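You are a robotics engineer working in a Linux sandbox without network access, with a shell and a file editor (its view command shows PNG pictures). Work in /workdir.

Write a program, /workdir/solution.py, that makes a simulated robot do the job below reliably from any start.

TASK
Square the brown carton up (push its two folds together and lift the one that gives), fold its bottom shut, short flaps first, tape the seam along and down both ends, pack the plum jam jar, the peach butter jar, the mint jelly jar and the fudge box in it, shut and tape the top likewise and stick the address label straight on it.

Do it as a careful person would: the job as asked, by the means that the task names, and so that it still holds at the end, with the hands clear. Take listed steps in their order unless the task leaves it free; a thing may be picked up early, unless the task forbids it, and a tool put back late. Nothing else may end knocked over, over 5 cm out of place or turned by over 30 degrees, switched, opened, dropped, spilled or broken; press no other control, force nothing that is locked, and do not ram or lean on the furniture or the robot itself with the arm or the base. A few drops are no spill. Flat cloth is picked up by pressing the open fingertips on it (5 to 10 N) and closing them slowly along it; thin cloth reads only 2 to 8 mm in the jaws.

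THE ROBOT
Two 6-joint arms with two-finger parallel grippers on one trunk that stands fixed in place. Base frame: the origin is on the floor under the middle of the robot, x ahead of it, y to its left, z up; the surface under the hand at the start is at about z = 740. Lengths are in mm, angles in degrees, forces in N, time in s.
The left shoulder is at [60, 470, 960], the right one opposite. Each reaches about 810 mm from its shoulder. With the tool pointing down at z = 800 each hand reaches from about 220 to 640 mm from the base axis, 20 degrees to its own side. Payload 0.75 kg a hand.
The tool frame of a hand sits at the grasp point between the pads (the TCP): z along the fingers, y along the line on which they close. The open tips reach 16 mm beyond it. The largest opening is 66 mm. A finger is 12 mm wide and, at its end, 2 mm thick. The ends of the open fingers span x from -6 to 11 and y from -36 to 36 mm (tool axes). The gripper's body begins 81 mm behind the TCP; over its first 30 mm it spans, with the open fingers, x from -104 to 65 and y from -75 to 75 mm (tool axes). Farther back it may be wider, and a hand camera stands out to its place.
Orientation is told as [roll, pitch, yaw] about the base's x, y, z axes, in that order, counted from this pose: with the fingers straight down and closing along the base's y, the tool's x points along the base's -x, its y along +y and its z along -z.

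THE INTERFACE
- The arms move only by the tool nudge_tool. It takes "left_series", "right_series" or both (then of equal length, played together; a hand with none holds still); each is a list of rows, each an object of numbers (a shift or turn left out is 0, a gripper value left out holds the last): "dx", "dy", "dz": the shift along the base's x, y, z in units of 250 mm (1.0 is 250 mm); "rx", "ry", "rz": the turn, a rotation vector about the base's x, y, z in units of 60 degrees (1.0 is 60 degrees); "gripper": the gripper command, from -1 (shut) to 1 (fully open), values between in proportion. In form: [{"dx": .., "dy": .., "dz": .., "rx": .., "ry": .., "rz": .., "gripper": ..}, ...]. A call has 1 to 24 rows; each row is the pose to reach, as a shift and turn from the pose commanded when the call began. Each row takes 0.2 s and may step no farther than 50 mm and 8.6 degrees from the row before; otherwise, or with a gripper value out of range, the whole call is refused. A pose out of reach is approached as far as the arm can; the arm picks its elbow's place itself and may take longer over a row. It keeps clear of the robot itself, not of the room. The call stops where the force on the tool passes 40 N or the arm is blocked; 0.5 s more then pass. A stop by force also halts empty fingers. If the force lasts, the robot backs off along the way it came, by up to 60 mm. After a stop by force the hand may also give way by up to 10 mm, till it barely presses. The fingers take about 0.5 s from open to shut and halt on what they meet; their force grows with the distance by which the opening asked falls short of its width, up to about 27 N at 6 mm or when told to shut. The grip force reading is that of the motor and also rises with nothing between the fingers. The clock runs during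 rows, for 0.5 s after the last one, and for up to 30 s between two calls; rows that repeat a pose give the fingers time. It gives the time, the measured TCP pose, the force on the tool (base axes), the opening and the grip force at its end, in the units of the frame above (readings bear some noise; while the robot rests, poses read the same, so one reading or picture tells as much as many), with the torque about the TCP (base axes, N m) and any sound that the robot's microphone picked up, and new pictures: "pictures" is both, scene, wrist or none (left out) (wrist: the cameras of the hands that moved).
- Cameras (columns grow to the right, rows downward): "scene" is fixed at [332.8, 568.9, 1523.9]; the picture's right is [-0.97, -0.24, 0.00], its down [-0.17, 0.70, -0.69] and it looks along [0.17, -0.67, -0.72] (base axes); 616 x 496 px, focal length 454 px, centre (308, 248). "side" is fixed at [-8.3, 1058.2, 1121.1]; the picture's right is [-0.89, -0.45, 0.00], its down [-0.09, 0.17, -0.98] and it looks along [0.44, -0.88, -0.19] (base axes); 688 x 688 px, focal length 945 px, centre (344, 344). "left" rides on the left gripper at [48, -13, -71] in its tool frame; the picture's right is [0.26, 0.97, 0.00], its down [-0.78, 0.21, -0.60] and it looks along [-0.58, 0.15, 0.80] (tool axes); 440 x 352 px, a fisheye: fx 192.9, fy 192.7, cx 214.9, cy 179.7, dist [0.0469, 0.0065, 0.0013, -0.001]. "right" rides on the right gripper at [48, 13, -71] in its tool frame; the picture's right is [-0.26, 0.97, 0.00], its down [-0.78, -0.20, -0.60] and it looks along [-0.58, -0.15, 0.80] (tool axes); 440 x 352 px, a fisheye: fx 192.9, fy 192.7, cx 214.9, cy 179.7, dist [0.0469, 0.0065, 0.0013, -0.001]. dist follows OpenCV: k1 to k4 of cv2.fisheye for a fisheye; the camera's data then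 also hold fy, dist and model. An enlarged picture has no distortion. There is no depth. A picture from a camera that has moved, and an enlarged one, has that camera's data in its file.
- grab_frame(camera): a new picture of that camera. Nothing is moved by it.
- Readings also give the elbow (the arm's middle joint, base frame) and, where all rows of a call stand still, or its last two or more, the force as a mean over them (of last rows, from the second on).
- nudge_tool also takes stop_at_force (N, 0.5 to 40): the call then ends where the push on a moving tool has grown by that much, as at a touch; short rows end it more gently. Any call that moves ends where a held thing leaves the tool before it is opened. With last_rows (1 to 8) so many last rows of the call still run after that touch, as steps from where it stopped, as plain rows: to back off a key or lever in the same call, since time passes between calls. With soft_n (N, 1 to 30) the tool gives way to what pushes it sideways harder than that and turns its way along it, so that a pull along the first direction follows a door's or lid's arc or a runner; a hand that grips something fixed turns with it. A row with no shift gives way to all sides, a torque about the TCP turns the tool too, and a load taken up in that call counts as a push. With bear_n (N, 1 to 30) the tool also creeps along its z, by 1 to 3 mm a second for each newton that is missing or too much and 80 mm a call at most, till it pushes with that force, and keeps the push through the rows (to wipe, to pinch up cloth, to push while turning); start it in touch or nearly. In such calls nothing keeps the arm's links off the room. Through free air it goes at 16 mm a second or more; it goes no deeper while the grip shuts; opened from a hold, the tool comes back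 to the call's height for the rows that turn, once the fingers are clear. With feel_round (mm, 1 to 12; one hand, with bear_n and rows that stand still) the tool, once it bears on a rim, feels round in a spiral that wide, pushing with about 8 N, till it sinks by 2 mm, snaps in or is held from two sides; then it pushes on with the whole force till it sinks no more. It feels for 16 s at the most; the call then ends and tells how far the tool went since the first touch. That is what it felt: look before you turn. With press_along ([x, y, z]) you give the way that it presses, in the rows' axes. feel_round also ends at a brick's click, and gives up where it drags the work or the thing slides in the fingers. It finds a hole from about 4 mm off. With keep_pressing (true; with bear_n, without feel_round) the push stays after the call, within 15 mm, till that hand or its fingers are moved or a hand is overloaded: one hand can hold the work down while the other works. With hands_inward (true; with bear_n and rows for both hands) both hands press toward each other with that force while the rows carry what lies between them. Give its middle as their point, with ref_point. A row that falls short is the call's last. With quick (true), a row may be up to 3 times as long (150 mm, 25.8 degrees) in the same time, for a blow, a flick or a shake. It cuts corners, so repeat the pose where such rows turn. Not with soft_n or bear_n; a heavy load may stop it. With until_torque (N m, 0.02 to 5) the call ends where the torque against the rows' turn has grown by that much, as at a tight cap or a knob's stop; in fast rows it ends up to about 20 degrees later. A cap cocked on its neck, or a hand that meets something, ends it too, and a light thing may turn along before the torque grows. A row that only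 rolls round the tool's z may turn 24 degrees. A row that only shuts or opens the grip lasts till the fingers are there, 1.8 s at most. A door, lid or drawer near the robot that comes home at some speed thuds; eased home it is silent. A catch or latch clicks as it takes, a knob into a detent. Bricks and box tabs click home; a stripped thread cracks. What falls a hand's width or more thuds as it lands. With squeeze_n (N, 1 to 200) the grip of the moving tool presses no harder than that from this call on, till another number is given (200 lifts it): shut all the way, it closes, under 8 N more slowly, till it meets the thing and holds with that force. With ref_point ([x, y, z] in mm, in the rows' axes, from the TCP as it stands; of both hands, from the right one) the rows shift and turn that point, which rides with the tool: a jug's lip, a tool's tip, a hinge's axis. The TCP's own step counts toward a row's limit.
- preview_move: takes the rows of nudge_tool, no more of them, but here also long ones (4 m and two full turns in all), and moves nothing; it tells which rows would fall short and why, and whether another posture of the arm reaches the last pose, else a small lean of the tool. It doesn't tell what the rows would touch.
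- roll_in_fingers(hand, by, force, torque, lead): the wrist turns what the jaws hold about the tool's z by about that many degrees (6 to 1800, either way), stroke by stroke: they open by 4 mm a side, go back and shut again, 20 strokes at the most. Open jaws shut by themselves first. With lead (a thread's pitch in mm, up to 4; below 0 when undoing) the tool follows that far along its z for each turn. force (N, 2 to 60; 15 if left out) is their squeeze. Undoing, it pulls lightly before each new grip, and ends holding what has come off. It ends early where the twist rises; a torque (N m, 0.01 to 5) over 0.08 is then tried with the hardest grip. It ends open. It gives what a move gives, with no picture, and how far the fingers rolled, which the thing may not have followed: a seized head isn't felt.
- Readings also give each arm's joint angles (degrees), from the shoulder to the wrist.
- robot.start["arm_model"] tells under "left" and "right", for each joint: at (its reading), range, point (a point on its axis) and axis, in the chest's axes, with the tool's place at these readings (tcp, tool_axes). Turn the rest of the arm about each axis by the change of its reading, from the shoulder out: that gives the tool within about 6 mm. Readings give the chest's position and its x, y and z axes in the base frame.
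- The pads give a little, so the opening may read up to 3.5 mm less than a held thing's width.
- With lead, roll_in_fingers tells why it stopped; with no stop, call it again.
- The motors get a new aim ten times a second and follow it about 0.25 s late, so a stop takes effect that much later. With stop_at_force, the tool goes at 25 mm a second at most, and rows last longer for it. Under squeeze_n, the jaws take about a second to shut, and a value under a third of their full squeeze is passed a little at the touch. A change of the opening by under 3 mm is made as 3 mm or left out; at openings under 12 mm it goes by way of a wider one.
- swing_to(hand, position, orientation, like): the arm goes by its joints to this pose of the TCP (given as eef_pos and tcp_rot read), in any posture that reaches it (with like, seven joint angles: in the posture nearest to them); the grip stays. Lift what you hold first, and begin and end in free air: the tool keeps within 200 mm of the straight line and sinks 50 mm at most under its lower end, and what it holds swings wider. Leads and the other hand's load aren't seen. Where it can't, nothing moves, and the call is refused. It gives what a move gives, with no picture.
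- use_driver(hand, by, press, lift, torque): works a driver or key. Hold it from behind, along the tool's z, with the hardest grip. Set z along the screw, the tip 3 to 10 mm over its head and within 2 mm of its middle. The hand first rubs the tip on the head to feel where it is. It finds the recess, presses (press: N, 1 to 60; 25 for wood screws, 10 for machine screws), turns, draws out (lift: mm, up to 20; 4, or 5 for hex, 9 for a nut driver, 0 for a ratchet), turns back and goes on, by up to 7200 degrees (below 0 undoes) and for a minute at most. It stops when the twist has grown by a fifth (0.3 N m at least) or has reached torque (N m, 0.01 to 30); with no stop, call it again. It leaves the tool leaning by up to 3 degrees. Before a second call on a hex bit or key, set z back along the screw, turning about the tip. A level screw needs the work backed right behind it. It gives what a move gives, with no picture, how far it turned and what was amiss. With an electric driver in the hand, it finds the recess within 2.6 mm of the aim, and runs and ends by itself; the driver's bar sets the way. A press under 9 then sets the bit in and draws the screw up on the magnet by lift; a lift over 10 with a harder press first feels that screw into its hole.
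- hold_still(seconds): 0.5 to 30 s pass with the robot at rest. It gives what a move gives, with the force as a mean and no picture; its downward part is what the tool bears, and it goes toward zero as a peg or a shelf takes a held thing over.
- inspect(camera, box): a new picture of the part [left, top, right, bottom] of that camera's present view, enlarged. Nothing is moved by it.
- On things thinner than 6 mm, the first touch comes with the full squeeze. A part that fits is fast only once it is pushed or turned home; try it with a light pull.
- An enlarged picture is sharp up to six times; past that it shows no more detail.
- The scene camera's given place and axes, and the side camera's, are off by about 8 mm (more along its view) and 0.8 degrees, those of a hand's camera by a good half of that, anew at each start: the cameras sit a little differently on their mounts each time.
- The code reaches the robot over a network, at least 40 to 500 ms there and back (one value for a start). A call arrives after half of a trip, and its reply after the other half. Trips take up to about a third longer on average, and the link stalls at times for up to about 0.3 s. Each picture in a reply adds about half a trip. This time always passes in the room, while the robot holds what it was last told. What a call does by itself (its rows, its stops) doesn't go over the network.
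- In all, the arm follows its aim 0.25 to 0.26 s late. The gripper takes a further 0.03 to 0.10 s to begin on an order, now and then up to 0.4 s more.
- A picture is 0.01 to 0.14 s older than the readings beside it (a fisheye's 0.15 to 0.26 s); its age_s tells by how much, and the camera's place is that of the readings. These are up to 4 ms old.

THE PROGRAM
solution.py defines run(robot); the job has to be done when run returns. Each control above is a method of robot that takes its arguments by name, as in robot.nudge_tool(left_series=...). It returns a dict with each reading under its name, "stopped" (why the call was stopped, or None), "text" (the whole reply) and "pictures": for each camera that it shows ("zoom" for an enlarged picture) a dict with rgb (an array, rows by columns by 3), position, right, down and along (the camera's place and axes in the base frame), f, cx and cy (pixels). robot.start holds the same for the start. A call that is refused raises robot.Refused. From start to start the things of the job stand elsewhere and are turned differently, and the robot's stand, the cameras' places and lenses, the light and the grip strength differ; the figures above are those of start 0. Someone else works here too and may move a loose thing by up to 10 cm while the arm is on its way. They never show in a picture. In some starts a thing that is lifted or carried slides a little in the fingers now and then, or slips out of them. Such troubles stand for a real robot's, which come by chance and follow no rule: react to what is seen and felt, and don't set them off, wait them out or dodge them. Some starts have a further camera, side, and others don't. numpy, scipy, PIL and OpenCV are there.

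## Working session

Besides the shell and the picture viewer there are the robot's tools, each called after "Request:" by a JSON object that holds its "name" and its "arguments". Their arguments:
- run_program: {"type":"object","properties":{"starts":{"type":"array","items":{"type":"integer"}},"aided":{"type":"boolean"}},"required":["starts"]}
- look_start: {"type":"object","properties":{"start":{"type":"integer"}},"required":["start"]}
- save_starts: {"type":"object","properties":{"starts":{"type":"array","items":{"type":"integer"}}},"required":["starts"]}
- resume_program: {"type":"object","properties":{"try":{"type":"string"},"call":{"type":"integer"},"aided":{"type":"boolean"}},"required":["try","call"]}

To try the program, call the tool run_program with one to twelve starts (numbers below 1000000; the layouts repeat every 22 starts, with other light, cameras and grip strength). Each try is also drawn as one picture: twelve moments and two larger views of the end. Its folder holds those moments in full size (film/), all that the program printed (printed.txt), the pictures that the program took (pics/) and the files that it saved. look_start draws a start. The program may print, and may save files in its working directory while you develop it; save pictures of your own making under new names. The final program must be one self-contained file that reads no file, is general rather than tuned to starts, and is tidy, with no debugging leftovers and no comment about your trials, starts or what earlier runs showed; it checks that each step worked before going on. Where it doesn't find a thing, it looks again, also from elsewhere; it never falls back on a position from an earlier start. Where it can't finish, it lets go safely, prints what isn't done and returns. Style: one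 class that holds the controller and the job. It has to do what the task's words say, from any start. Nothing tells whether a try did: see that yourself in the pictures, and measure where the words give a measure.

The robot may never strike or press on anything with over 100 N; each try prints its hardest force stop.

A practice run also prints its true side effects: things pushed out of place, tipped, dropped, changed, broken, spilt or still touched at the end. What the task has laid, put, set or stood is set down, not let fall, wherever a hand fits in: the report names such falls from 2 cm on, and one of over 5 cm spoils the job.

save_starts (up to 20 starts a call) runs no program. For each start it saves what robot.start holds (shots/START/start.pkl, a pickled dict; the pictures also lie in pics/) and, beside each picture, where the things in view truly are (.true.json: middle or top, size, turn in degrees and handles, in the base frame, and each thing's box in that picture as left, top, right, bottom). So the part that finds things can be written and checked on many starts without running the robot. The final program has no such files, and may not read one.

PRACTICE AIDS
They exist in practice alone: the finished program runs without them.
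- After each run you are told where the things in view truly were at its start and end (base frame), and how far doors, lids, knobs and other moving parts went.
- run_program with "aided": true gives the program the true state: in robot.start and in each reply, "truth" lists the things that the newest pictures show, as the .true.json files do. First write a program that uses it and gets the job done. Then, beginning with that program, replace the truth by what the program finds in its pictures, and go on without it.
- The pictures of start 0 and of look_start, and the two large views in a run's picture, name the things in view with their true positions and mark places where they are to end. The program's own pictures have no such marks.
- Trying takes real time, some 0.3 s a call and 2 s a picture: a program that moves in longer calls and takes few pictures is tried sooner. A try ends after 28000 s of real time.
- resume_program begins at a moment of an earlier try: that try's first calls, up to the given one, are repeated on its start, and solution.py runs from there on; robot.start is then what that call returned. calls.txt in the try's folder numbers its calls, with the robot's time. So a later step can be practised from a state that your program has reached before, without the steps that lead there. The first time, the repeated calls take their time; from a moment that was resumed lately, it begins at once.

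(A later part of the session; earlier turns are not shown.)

View /workdir/view/a.jpg

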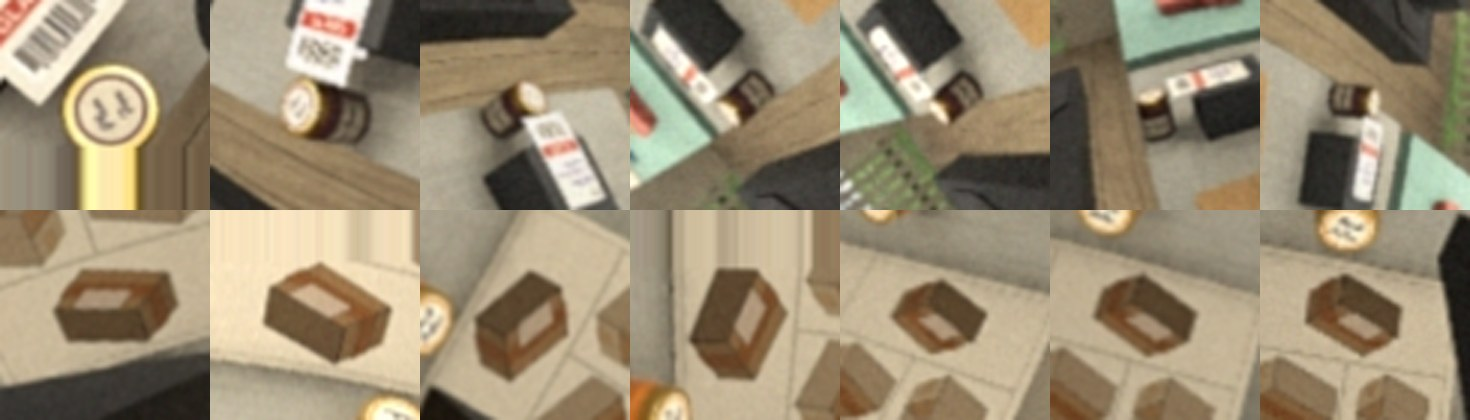

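```bash
cd /workdir; ls; wc -l src/*
```

```text
data
exp
lg
lib.py
mk
old
pics
pv
runs
shots
solution.py
src
start0
tools
view
  283 src/a_geometry.py
  223 src/b_control.py
   87 src/c_calibrate.py
   90 src/d_see.py
   96 src/e_fit.py
  124 src/j_find.py
  199 src/k_open.py
  177 src/m_pack.py
  158 src/n_shut.py
  156 src/o_tape.py
   61 src/p_label.py
   51 src/x_job.py
 1705 total
```

```bash
cd /workdir; cat src/a_geometry.py src/b_control.py
```

```text
"""Builds a flat carton up, packs it, tapes it shut and labels it.

Lengths are in mm and angles in degrees. A pose is a pair (position, rotation matrix) in the
base frame; a waypoint may add the opening of the jaws as a third item.
"""
import itertools
import math
import re

import cv2
import numpy as np
from scipy.optimize import least_squares, minimize
from scipy.spatial.transform import Rotation


def vec(*values):
    return np.array(values, float)


X, Y, Z = np.eye(3)
DOWN = np.diag([-1., 1., -1.])
SIGN = {'left': 1, 'right': -1}
SIDE = {k: side for side, k in SIGN.items()}
SHOULDER = {'left': vec(60, 470, 960), 'right': vec(60, -470, 960)}
UPPER_ARM, FOREARM, HAND, FINGERTIP = 305.9, 300., 199.7, 16.
FINGER_TAPER = 18
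JOINT_LOW = vec(-175, -104, 2, -175, -105, -175)
JOINT_HIGH = vec(175, 70, 178, 175, 126, 175)
# Friction and sag leave each joint within this band round its command, before any load.
PLAY_LOW = vec(-.12, -.3, -.05, -.2, 0, -.17)
PLAY_HIGH = vec(.15, .75, .75, .2, .3, .15)
TABLE = 740.
PLATFORM = 185, 835  # front edge and top of the robot's own stand


def unit(v):
    v = np.asarray(v, float)
    return v / np.linalg.norm(v, axis=-1, keepdims=True)


def cos_sin(angle):
    return math.cos(math.radians(angle)), math.sin(math.radians(angle))


def bearing(v):
    return math.degrees(math.atan2(v[1], v[0]))


def wrap(angle, period=360):
    return (angle + period / 2) % period - period / 2


def rx(angle):
    c, s = cos_sin(angle)
    return np.array([[1, 0, 0], [0, c, -s], [0, s, c]])


def ry(angle):
    c, s = cos_sin(angle)
    return np.array([[c, 0, s], [0, 1, 0], [-s, 0, c]])


def rz(angle):
    c, s = cos_sin(angle)
    return np.array([[c, -s, 0], [s, c, 0], [0, 0, 1]])


def from_rotvec(v):
    return Rotation.from_rotvec(v, degrees=True).as_matrix()


def to_rotvec(rot):
    return Rotation.from_matrix(rot).as_rotvec(degrees=True)


def blend(a, b, t):
    return a[0] + (b[0] - a[0]) * t, from_rotvec(to_rotvec(b[1] @ a[1].T) * t) @ a[1]


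def apart(a, b):
    """Distance and angle between two poses."""
    return np.linalg.norm(a[0] - b[0]), np.linalg.norm(to_rotvec(a[1] @ b[1].T))


def hand(heading, pitch=90, roll=0):
    """Fingers pointing along `heading`, `pitch` below level, rolled about their own axis.

    Unrolled, the jaws close on a level line and the camera hangs on the near, lower side.
    """
    return rz(heading) @ ry(pitch - 90) @ DOWN @ rz(roll)


def tips_at(point, rot, *opening):
    return (point - rot[:, 2] * FINGERTIP, rot) + opening


def forward(side, q):
    k = -SIGN[side]
    waist = rz(k * q[0])
    elbow = SHOULDER[side] + waist @ ry(q[1] - 78.79) @ X * UPPER_ARM
    forearm = waist @ ry(q[1] + q[2] - 90)
    end = forearm @ rx(k * q[3]) @ ry(q[4]) @ rx(k * q[5])
    rot = np.c_[-end[:, 2], end[:, 1], end[:, 0]]
    return elbow + forearm[:, 0] * FOREARM + rot[:, 2] * HAND, rot


def inverse(side, point, rot):
    """Joint angles for both postures of the wrist; a wrist out of reach is drawn in."""
    k = -SIGN[side]
    wrist = point - rot[:, 2] * HAND - SHOULDER[side]
    d = min(np.linalg.norm(wrist), UPPER_ARM + FOREARM - 1)
    rise = math.degrees(math.atan2(wrist[2], math.hypot(wrist[0], wrist[1])))
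    up = math.degrees(math.acos((UPPER_ARM**2 + d * d - FOREARM**2) / (2 * UPPER_ARM * d)))
    down = math.degrees(math.acos((FOREARM**2 + d * d - UPPER_ARM**2) / (2 * FOREARM * d)))
    arm = [k * bearing(wrist), 78.79 - rise - up, 11.21 + up + down]
    m = (rz(bearing(wrist)) @ ry(down - rise)).T @ np.c_[rot[:, 2], rot[:, 1], -rot[:, 0]]
    bend = math.degrees(math.acos(np.clip(m[0, 0], -1, 1)))
    first, last = bearing((-m[2, 0], m[1, 0])), bearing((m[0, 2], m[0, 1]))
    return [vec(*arm, k * first, bend, k * last),
            vec(*arm, k * wrap(first + 180), -bend, k * wrap(last + 180))]


def joint_room(q):
    return min((q - JOINT_LOW).min(), (JOINT_HIGH - q).min())


def reach(side, point, rot):
    return np.linalg.norm(point - rot[:, 2] * HAND - SHOULDER[side])


def shoulder_load(q, payload):
    """Torque in N m that the arm and a payload in kg put on the shoulder."""
    upper, fore = UPPER_ARM * cos_sin(q[1] - 78.79)[0], FOREARM * cos_sin(q[1] + q[2] - 90)[0]
    tool = (ry(q[1] + q[2] - 90) @ rx(q[3]) @ ry(q[4]))[0, 0]
    return (2.29 * upper + 1.42 * fore + 100 * tool + payload * (upper + fore + HAND * tool)) / 102


def within_reach(side, pose):
    """The pose, with the hand leant toward its shoulder as far as the arm needs."""
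    point, rot = pose[:2]
    for _ in range(30):
        if reach(side, point, rot) < 590:
            break
        rot = from_rotvec(2 * unit(np.cross(rot[:, 2], point - SHOULDER[side]))) @ rot
    return (point, rot) + pose[2:]


def hand_outline(side, pose, opening):
    """Points on fingers, rail, cameras and wrist, for keeping the hand off things."""
    half = [(x * k, opening / 2 + y, z) for k in (1, -1)
            for x, y, z in ((6, 2, 16), (15, 13, -12), (24, 24, -40), (22, 24, -72))]
    half += [(x * k, y, z) for k in (1, -1) for x, y, z in (
        (15, 75, -80), (23, 40, -80), (30, 0, -80), (15, 75, -102), (30, 30, -140), (35, 35, -200))]
    half += [(-100, 21, -92), (-110, 21, -118), (-80, 21, -102), (-50, 21, -112)]
    lens = [(x, y - 13 * SIGN[side], z) for y in (-15, 15) for x, z in ((65, -74), (44, -60))]
    return pose[0] + np.r_[half, np.array(half) * (1, -1, 1), lens] @ pose[1].T


def outside(points, x, y, half_x, half_y, rounding):
    """How far points lie outside a rounded rectangle, seen from above."""
    out = np.abs(points[..., :2] - (x, y)) - (half_x, half_y)
    return np.linalg.norm(np.maximum(out, 0), axis=-1) + np.minimum(out.max(-1), 0) - rounding


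def level_grid(centre, half_x, half_y, step):
    x, y = (np.arange(-(half // step), half // step + 1) * step for half in (half_x, half_y))
    return np.stack(np.meshgrid(x, y, [0], indexing='ij'), -1)[:, :, 0] + centre


def block_distance(points, blocks, centre, yaw):
    """Least distance from points to a thing made of rounded blocks; below 0 inside it."""
    local = (points - (*centre[:2], TABLE)) @ rz(yaw)
    least = math.inf
    for *shape, height in blocks:
        least = min(least, np.maximum(outside(local, *shape), local[:, 2] - height).min())
    return least


def rectangle(half_x, half_y, z=0):
    """Points all round a level rectangle."""
    t = np.linspace(-1, 1, 12, endpoint=False)
    ring = np.r_[np.c_[t, t * 0 + 1], np.c_[t * 0 + 1, -t]]
    return np.c_[np.r_[ring, -ring] * (half_x, half_y), np.full(48, z)]


def cuboid(half_x, half_y, low, high):
    return np.array(list(itertools.product((-half_x, half_x), (-half_y, half_y), (low, high))), float)


def cylinder(x, y, radius, low, high):
    return np.array([vec(x, y, z) + rz(a) @ X * radius for a in range(0, 360, 12) for z in (low, high)])


def carton_solids(shape, x, y, yaw, *bends):
    """The carton as convex solids, bent at a tube's sides, at its short flaps or at each long one."""
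    if shape == 'flat':
        parts = [cuboid(122, HALF_FLAT, 0, 7)]
    elif shape == 'tube':
        c, s = cos_sin(*bends)
        ring = [(102, 1), (102 - 149 * c, 2 + 149 * s), (-102 - 149 * c, 2 + 149 * s), (-102, 1)]
        parts = [np.array([(end, *corner) for corner in pair for end in (-122, 122)])
                 for pair in zip(ring, ring[1:] + ring[:1])]
    elif shape == 'lying':
        parts = [cuboid(86, 76, 0, 206)]
    else:
        rim = RIMS[shape] - TABLE
        parts = [cuboid(103, 76, 0, rim)]
        short, left, right = (*bends, 0, 0) if shape in ('standing', 'open') else (90, *bends)
        for turn, hinge, half, bend in ((0, HALF_WIDTH, 100, left), (180, HALF_WIDTH, 100, right),
                                        (90, HALF_LENGTH, 72, short), (270, HALF_LENGTH, 72, short)):
            out, z = on_flap(hinge, min(bend, 90), 74)
            parts.append(np.array([(end, side, rim + up) for end in (-half, half)
                                   for side, up in ((hinge + 1.5, 0), (out, z))]) @ rz(turn).T)
    return [(BROWN, corners @ rz(yaw).T + (x, y, TABLE)) for corners in parts]


def on_flap(hinge, angle, radius, out=0):
    """Distance from the carton's middle, and height, of a point on the outer face of a flap."""
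    c, s = cos_sin(angle)
    return hinge - radius * s + (2 + out) * c, radius * c + (2 + out) * s


CARTON, GUN, FEEDER, FUDGE = 'brown carton', 'tape gun', 'label feeder', 'fudge box'
LABEL = 'address label'
JARS = 'plum jam jar', 'peach butter jar', 'mint jelly jar'
ITEMS = *JARS, FUDGE
# Each thing as rounded blocks: x and y of the middle, half length, half width, rounding, height.
BLOCKS = {'flat': [(0, 0, 122, 174, 0, 12)], 'tube': [(0, -15, 122, 118, 0, 152)],
          'standing': [(0, 0, 103, 76, 0, 245)], 'inverted': [(0, 0, 103, 76, 0, 174)],
          'lying': [(0, 0, 86, 76, 0, 206)],
          'open': [(0, 0, 103, 76, 0, 174)], 'shut': [(0, 0, 103, 76, 0, 103)],
          GUN: [(36, 8, 0, 0, 54, 58), (-90, -16, 68, 14, 0, 48), (60, -30, 94, 32, 0, 58)],
          FEEDER: [(0, 0, 60, 59, 0, 76)], LABEL: [(0, 0, 38, 57, 0, 76)],
          FUDGE: [(0, 0, 40, 22.5, 0, 40)], **{jar: [(0, 0, 0, 0, 26, 66)] for jar in JARS}}
# Tints against the table: warmth (red over blue), redness and brightness, as logarithms.
BROWN, ORANGE, RED, GOLD = (.45, 0, 0), (.9, 0, -.25), (.85, .8, -.35), (.45, 0, .1)
WHITE, CREAM, SLATE, SHADE = (-.08, 0, .45), (.08, 0, .4), (-.1, 0, -.35), (.45, 0, -.5)
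# How each thing looks from above: layers of (height, [rounded rectangle and its tint]).
PATTERNS = {
    CARTON: [(749, [(0, 0, 122, 174, 0, BROWN), (86, 27, 36, 2.5, 0, SHADE),
                    (-86, 27, 36, 2.5, 0, SHADE)])],
    GUN: [(796, [(36, 8, 0, 0, 53, ORANGE), (36, 8, 0, 0, 37, RED)]),
          (779, [(-93, -17, 65, 12, 0, RED)])],
    LABEL: [(815, [(0, 26, 52, 52, 0, SLATE), (0, 0, 38, 57, 0, WHITE), (0, -14, 33, 6.5, 0, RED)])],
    FUDGE: [(780, [(0, 0, 40, 22.5, 0, RED), (0, 0, 40, 15.5, 0, CREAM)])],
    **{jar: [(806, [(0, 0, 0, 0, 25, GOLD), (0, 0, 0, 0, 17, WHITE)])] for jar in JARS}}
GLASS = dict(zip(JARS, ((.18, .3, -.95), (.95, .05, -.55), (.08, -.68, -.55))))
LIKENESS = {CARTON: .4, GUN: .4, LABEL: .4, FUDGE: .5, **dict.fromkeys(JARS, .33)}
WHOLE_TABLE = vec(510, -40, TABLE), (270, 600)
TABLE_GRID = level_grid(WHOLE_TABLE[0], 280, 660, 5)
WIDTHS = {FUDGE: 45, **{jar: 52 for jar in JARS}}
HALF_LENGTH, HALF_WIDTH, HALF_FLAT = 101.5, 74.5, 174.
PACK_PITCH = 62
SEAM = -25  # the seam's heading at which the right arm bears the gun best
HOLDING = hand(-75, 38, 180)
# The gun's frame: from the handle's middle toward the roller, toward the roll, and across.
GUN_CENTRE, ROLLER = vec(94.3, 17.2, 0), vec(234, -35, 0)
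GUN_GRIP = vec(46, 0, -1), hand(180, 84)
GUN_SOLIDS = [(RED, cuboid(65, 10, -15, 15)), (ORANGE, cylinder(130, 25, 53, -27, 28)),
              (RED, cylinder(130, 25, 37, 27, 27))]
# For each shape of the carton: the height of its walls' top, and likely values of its bends.
RIMS = {'flat': TABLE, 'tube': TABLE, 'standing': 911, 'inverted': 911, 'lying': 946,
        'open': 840, 'shut': 840}
BENDS = {'flat': [()], 'tube': [(10,), (40,), (75,)], 'lying': [()],
         **dict.fromkeys(('standing', 'open'), [(0,), (45,), (85,)]),
         **dict.fromkeys(('inverted', 'shut'), [(85, 85), (50, 50), (50, 0), (0, 50)])}
# Joint angles from which a hand's camera sees the table, with every joint well exercised.
TOUR = np.array([
    (50, -15, 125, -45, 40, -115), (75, 25, 75, -65, 100, -120), (45, 15, 70, -15, 45, -160),
    (25, -15, 130, 60, 20, -160), (50, -25, 140, -45, 20, -40), (60, -20, 155, -130, 55, -15),
    (60, 25, 65, -30, 90, -15), (35, 0, 80, -10, 80, 35), (55, 35, 35, -15, 100, 50),
    (25, 35, 40, 50, 95, 40), (-5, 20, 60, 30, 110, -20), (-35, -35, 150, 85, 80, 40),
    (0, -15, 105, 0, 70, 0)], float)


class Unfinished(Exception):
    """A step could not be done."""


class Bumped(Unfinished):
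    """A hand met something that stopped it."""


class CartonPacker:
    """Controls both arms and does the job with them."""

    def __init__(self, robot):
        self.robot = robot
        self.reply, self.sounds = robot.start, []
        # Per arm: 6 joint offsets, 3 shoulder shifts, 3 camera shifts, 3 camera turns.
        self.errors = {side: np.zeros(15) for side in SIGN}
        self.payload = {side: 0. for side in SIGN}
        self.restart_from_readings()
        self.things = {}
        self.table_tint = {side: np.zeros(3) for side in SIGN}
        self.shape, self.bends, self.table = 'flat', (), None
        self.flat_place = self.swept = self.gun_home = self.gun_grip = None

    # ------------------------------------------------------------------ arms

    def call(self, control, **arguments):
        self.reply = control(**arguments)
        for line in re.findall('heard: (.*)', self.reply['text']):
            self.sounds += line.split(', ')

    def joints(self, side):
        return np.delete(vec(*self.reply[side + '_joint angles']), 2)

    def true_pose(self, side, q):
        point, rot = forward(side, q + self.errors[side][:6])
        return point + self.errors[side][6:9], rot

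    def pose(self, side):
        return self.true_pose(side, self.joints(side))

    def goal(self, side):
        return self.true_pose(side, self.aim[side])

    def opening(self, side):
        return self.reply[side + '_opening']

    def force(self, side):
        return vec(*self.reply[side + '_contact_force'])

    def torque(self, side):
        return vec(*self.reply[side + '_wrist_torque'])

    def postures(self, side, pose):
        error = self.errors[side]
        return [q - error[:6] for q in inverse(side, pose[0] - error[6:9], pose[1])]

    def nearest(self, side, pose, q):
        return min(self.postures(side, pose), key=lambda other: np.abs(other - q).sum())

    def play_band(self, side, q):
        load = shoulder_load(q, self.payload[side]) * vec(0, 1, 0, 0, 0, 0)
        return PLAY_LOW + .08 * load, PLAY_HIGH + .2 * load

    def command(self, side, q, play):
        return forward(side, q - play - self.trim[side])

    def plan_rows(self, paths, speed, turn):
        """Cuts straight paths into rows of (joints, play, command, opening) for each hand."""
        state = {s: (self.aim[s], self.play[s], self.command(s, self.aim[s], self.play[s]))
                 for s in paths}
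        begin = {s: self.goal(s) for s in paths}
        rows = []
        for waypoints in zip(*paths.values()):
            ends = dict(zip(paths, waypoints))
            spans = [apart(ends[s], begin[s]) for s in paths]
            count = math.ceil(max(max(d / speed, a / turn) for d, a in spans) * 5 - .01) or 1
            for i in range(1, count + 1):
                after = {}
                for s in paths:
                    q = self.nearest(s, blend(begin[s], ends[s], i / count), state[s][0])
                    play = np.clip(state[s][1] - 15 * (q - state[s][0]), *self.play_band(s, q))
                    after[s] = q, play, self.command(s, q, play)
                spans = [apart(after[s][2], state[s][2]) for s in paths]
                parts = math.ceil(max(max(d / 48, a / 8.2) for d, a in spans)) or 1
                for j in range(1, parts + 1):
                    rows.append({s: (*after[s][:2], blend(state[s][2], after[s][2], j / parts),
                                     ends[s][2:]) for s in paths})
                state = after
            begin = ends
        return rows

    def move(self, speed=150., turn=35., hold=0, options=None, **paths):
        """Moves one hand or both through waypoints; False if the robot stopped on the way."""
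        rows = self.plan_rows(paths, speed, turn)
        rows += rows[-1:] * hold
        for first in range(0, len(rows), 24):
            chunk, series = rows[first:first + 24], {}
            for s in paths:
                origin, axes = self.command(s, self.aim[s], self.play[s])
                series[s + '_series'] = []
                for _, _, (point, rot), opening in (row[s] for row in chunk):
                    values = np.r_[(point - origin) / 250, to_rotvec(rot @ axes.T) / 60,
                                   np.clip(np.divide(opening, 33) - 1, -1, 1)]
                    names = 'dx', 'dy', 'dz', 'rx', 'ry', 'rz', 'gripper'
                    series[s + '_series'].append(dict(zip(names, values.tolist())))
            self.call(self.robot.nudge_tool, **series, **(options or {}))
            if self.was_stopped():
                return False
            for s in paths:
                self.aim[s], self.play[s] = chunk[-1][s][:2]
        return True

    def was_stopped(self):
        reason = self.reply['stopped']
        if reason:
            self.restart_from_readings()
            if 'left the tool' not in reason:
                raise Bumped(reason)
        return bool(reason)

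    def restart_from_readings(self):
        """At the start, and after a stop, the robot holds its hands where they stand."""
        self.aim = {side: self.joints(side) for side in SIGN}
        self.play = {side: sum(self.play_band(side, self.aim[side])) / 2 for side in SIGN}
        self.trim = {side: np.zeros(6) for side in SIGN}

    def go(self, side, *waypoints, **how):
        return self.move(**{side: waypoints}, **how)

    def both(self, path, **how):
        """Moves both hands; `path` gives the waypoints for 1 (left) and -1 (right)."""
        return self.move(**{side: path(k) for side, k in SIGN.items()}, **how)

    def shifted(self, side, shift, *opening):
        point, rot = self.goal(side)
        return (point + shift, rot) + opening

    def shift(self, side, shift, *opening, **how):
        return self.go(side, self.shifted(side, shift, *opening), **how)

    def grip(self, side, opening, **options):
        return self.go(side, self.shifted(side, 0, opening), hold=2, options=options)

    def retrim(self, side, trim):
        self.aim[side] = self.aim[side] + trim - self.trim[side]
        self.trim[side] = trim

    def settle(self, *sides, within=1.5):
        """In free air: takes out what the soft joints have left of a move. False if blocked."""
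        goals, trims = {s: self.goal(s) for s in sides}, dict(self.trim)
        misses = dict.fromkeys(sides, math.inf)
        for attempt in range(3):
            before, misses = misses, {s: apart(self.pose(s), goals[s])[0] for s in sides}
            blocked = [s for s in sides if misses[s] > max(5, .85 * before[s])]
            off = blocked or [s for s in sides if misses[s] > within and attempt < 2]
            if not off:
                break
            for s in off:
                self.retrim(s, trims[s] if blocked else self.trim[s] + self.joints(s) - self.aim[s])
            if not self.move(**{s: [goals[s]] for s in off}) or blocked:
                self.trace('! blocked', off)
                return False
        return True

    def give(self, side):
        """How far a hand stands above its goal: the harder it presses, the farther."""
        return self.pose(side)[0][2] - self.goal(side)[0][2]

    def tips(self, side):
        point, rot = self.pose(side)
        return point + rot[:, 2] * FINGERTIP

    def span(self):
        return np.linalg.norm(self.tips('left') - self.tips('right'))

    def lower(self, side, height, **how):
        """Goes on down until the hand, as measured, is at this height."""
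        return self.shift(side, Z * (height - self.pose(side)[0][2]), speed=40, **how)

    def swing_joints(self, side, q):
        point, rot = forward(side, q)
        angles = Rotation.from_matrix(rot @ DOWN).as_euler('xyz', degrees=True)
        self.call(self.robot.swing_to, hand=side, position=point.tolist(),
                  orientation=angles.tolist(), like=np.insert(q, 2, 0).tolist())
        if self.was_stopped():
            return False
        self.aim[side] = self.joints(side)
        self.play[side] = np.clip(self.aim[side] - q, *self.play_band(side, q))
        self.trim[side] = self.aim[side] - q - self.play[side]
        return True

    def ease(self, side, q, poses):
        """How far the joints keep from their limits, and the wrist from straight, along a path."""
        least = math.inf
        for a, b in zip(poses, poses[1:]):
            for t in np.linspace(0, 1, 7):
                q = min((q + wrap(other - q) for other in self.postures(side, blend(a, b, t))),
                        key=lambda other: np.abs(other - q).sum())
                least = min(least, joint_room(q), 3 * abs(q[4]))
        return least

    def sweeps_clear(self, side, a, b):
        """Whether the hand keeps off the things on the table while its joints go from a to b."""
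        rooms = [self.clearance(hand_outline(side, self.true_pose(side, a + (b - a) * t), 66))
                 for t in np.linspace(0, 1, 15)]
        return min(rooms) > min(35, rooms[0] - 2, rooms[-1] - 2)

    def swing(self, side, pose, *then, flipped=False):
        """Goes to a pose through free air, in the posture that suits the poses that follow."""
        end, other = self.postures(side, pose)
        if flipped or then and (self.ease(side, end, (pose, *then))
                                < min(15, self.ease(side, other, (pose, *then)))):
            end = other
        away = vec(0, SIGN[side] * 40, 50)
        for out, back in sorted(itertools.product(range(4), repeat=2), key=sum):
            leave = within_reach(side, self.shifted(side, away * out))
            arrive = within_reach(side, (pose[0] + away * back, pose[1]))
            q = self.nearest(side, arrive, end) if back else end
            if joint_room(q) < -2 and back or not self.sweeps_clear(
                    side, self.nearest(side, leave, self.aim[side]), q):
                continue
            if out:
                self.go(side, leave)
            try:
                self.swing_joints(side, q)
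            except self.robot.Refused:
                continue
            if back:
                self.go(side, pose[:2])
            return
        raise Bumped(f'the {side} arm found no free way')
```

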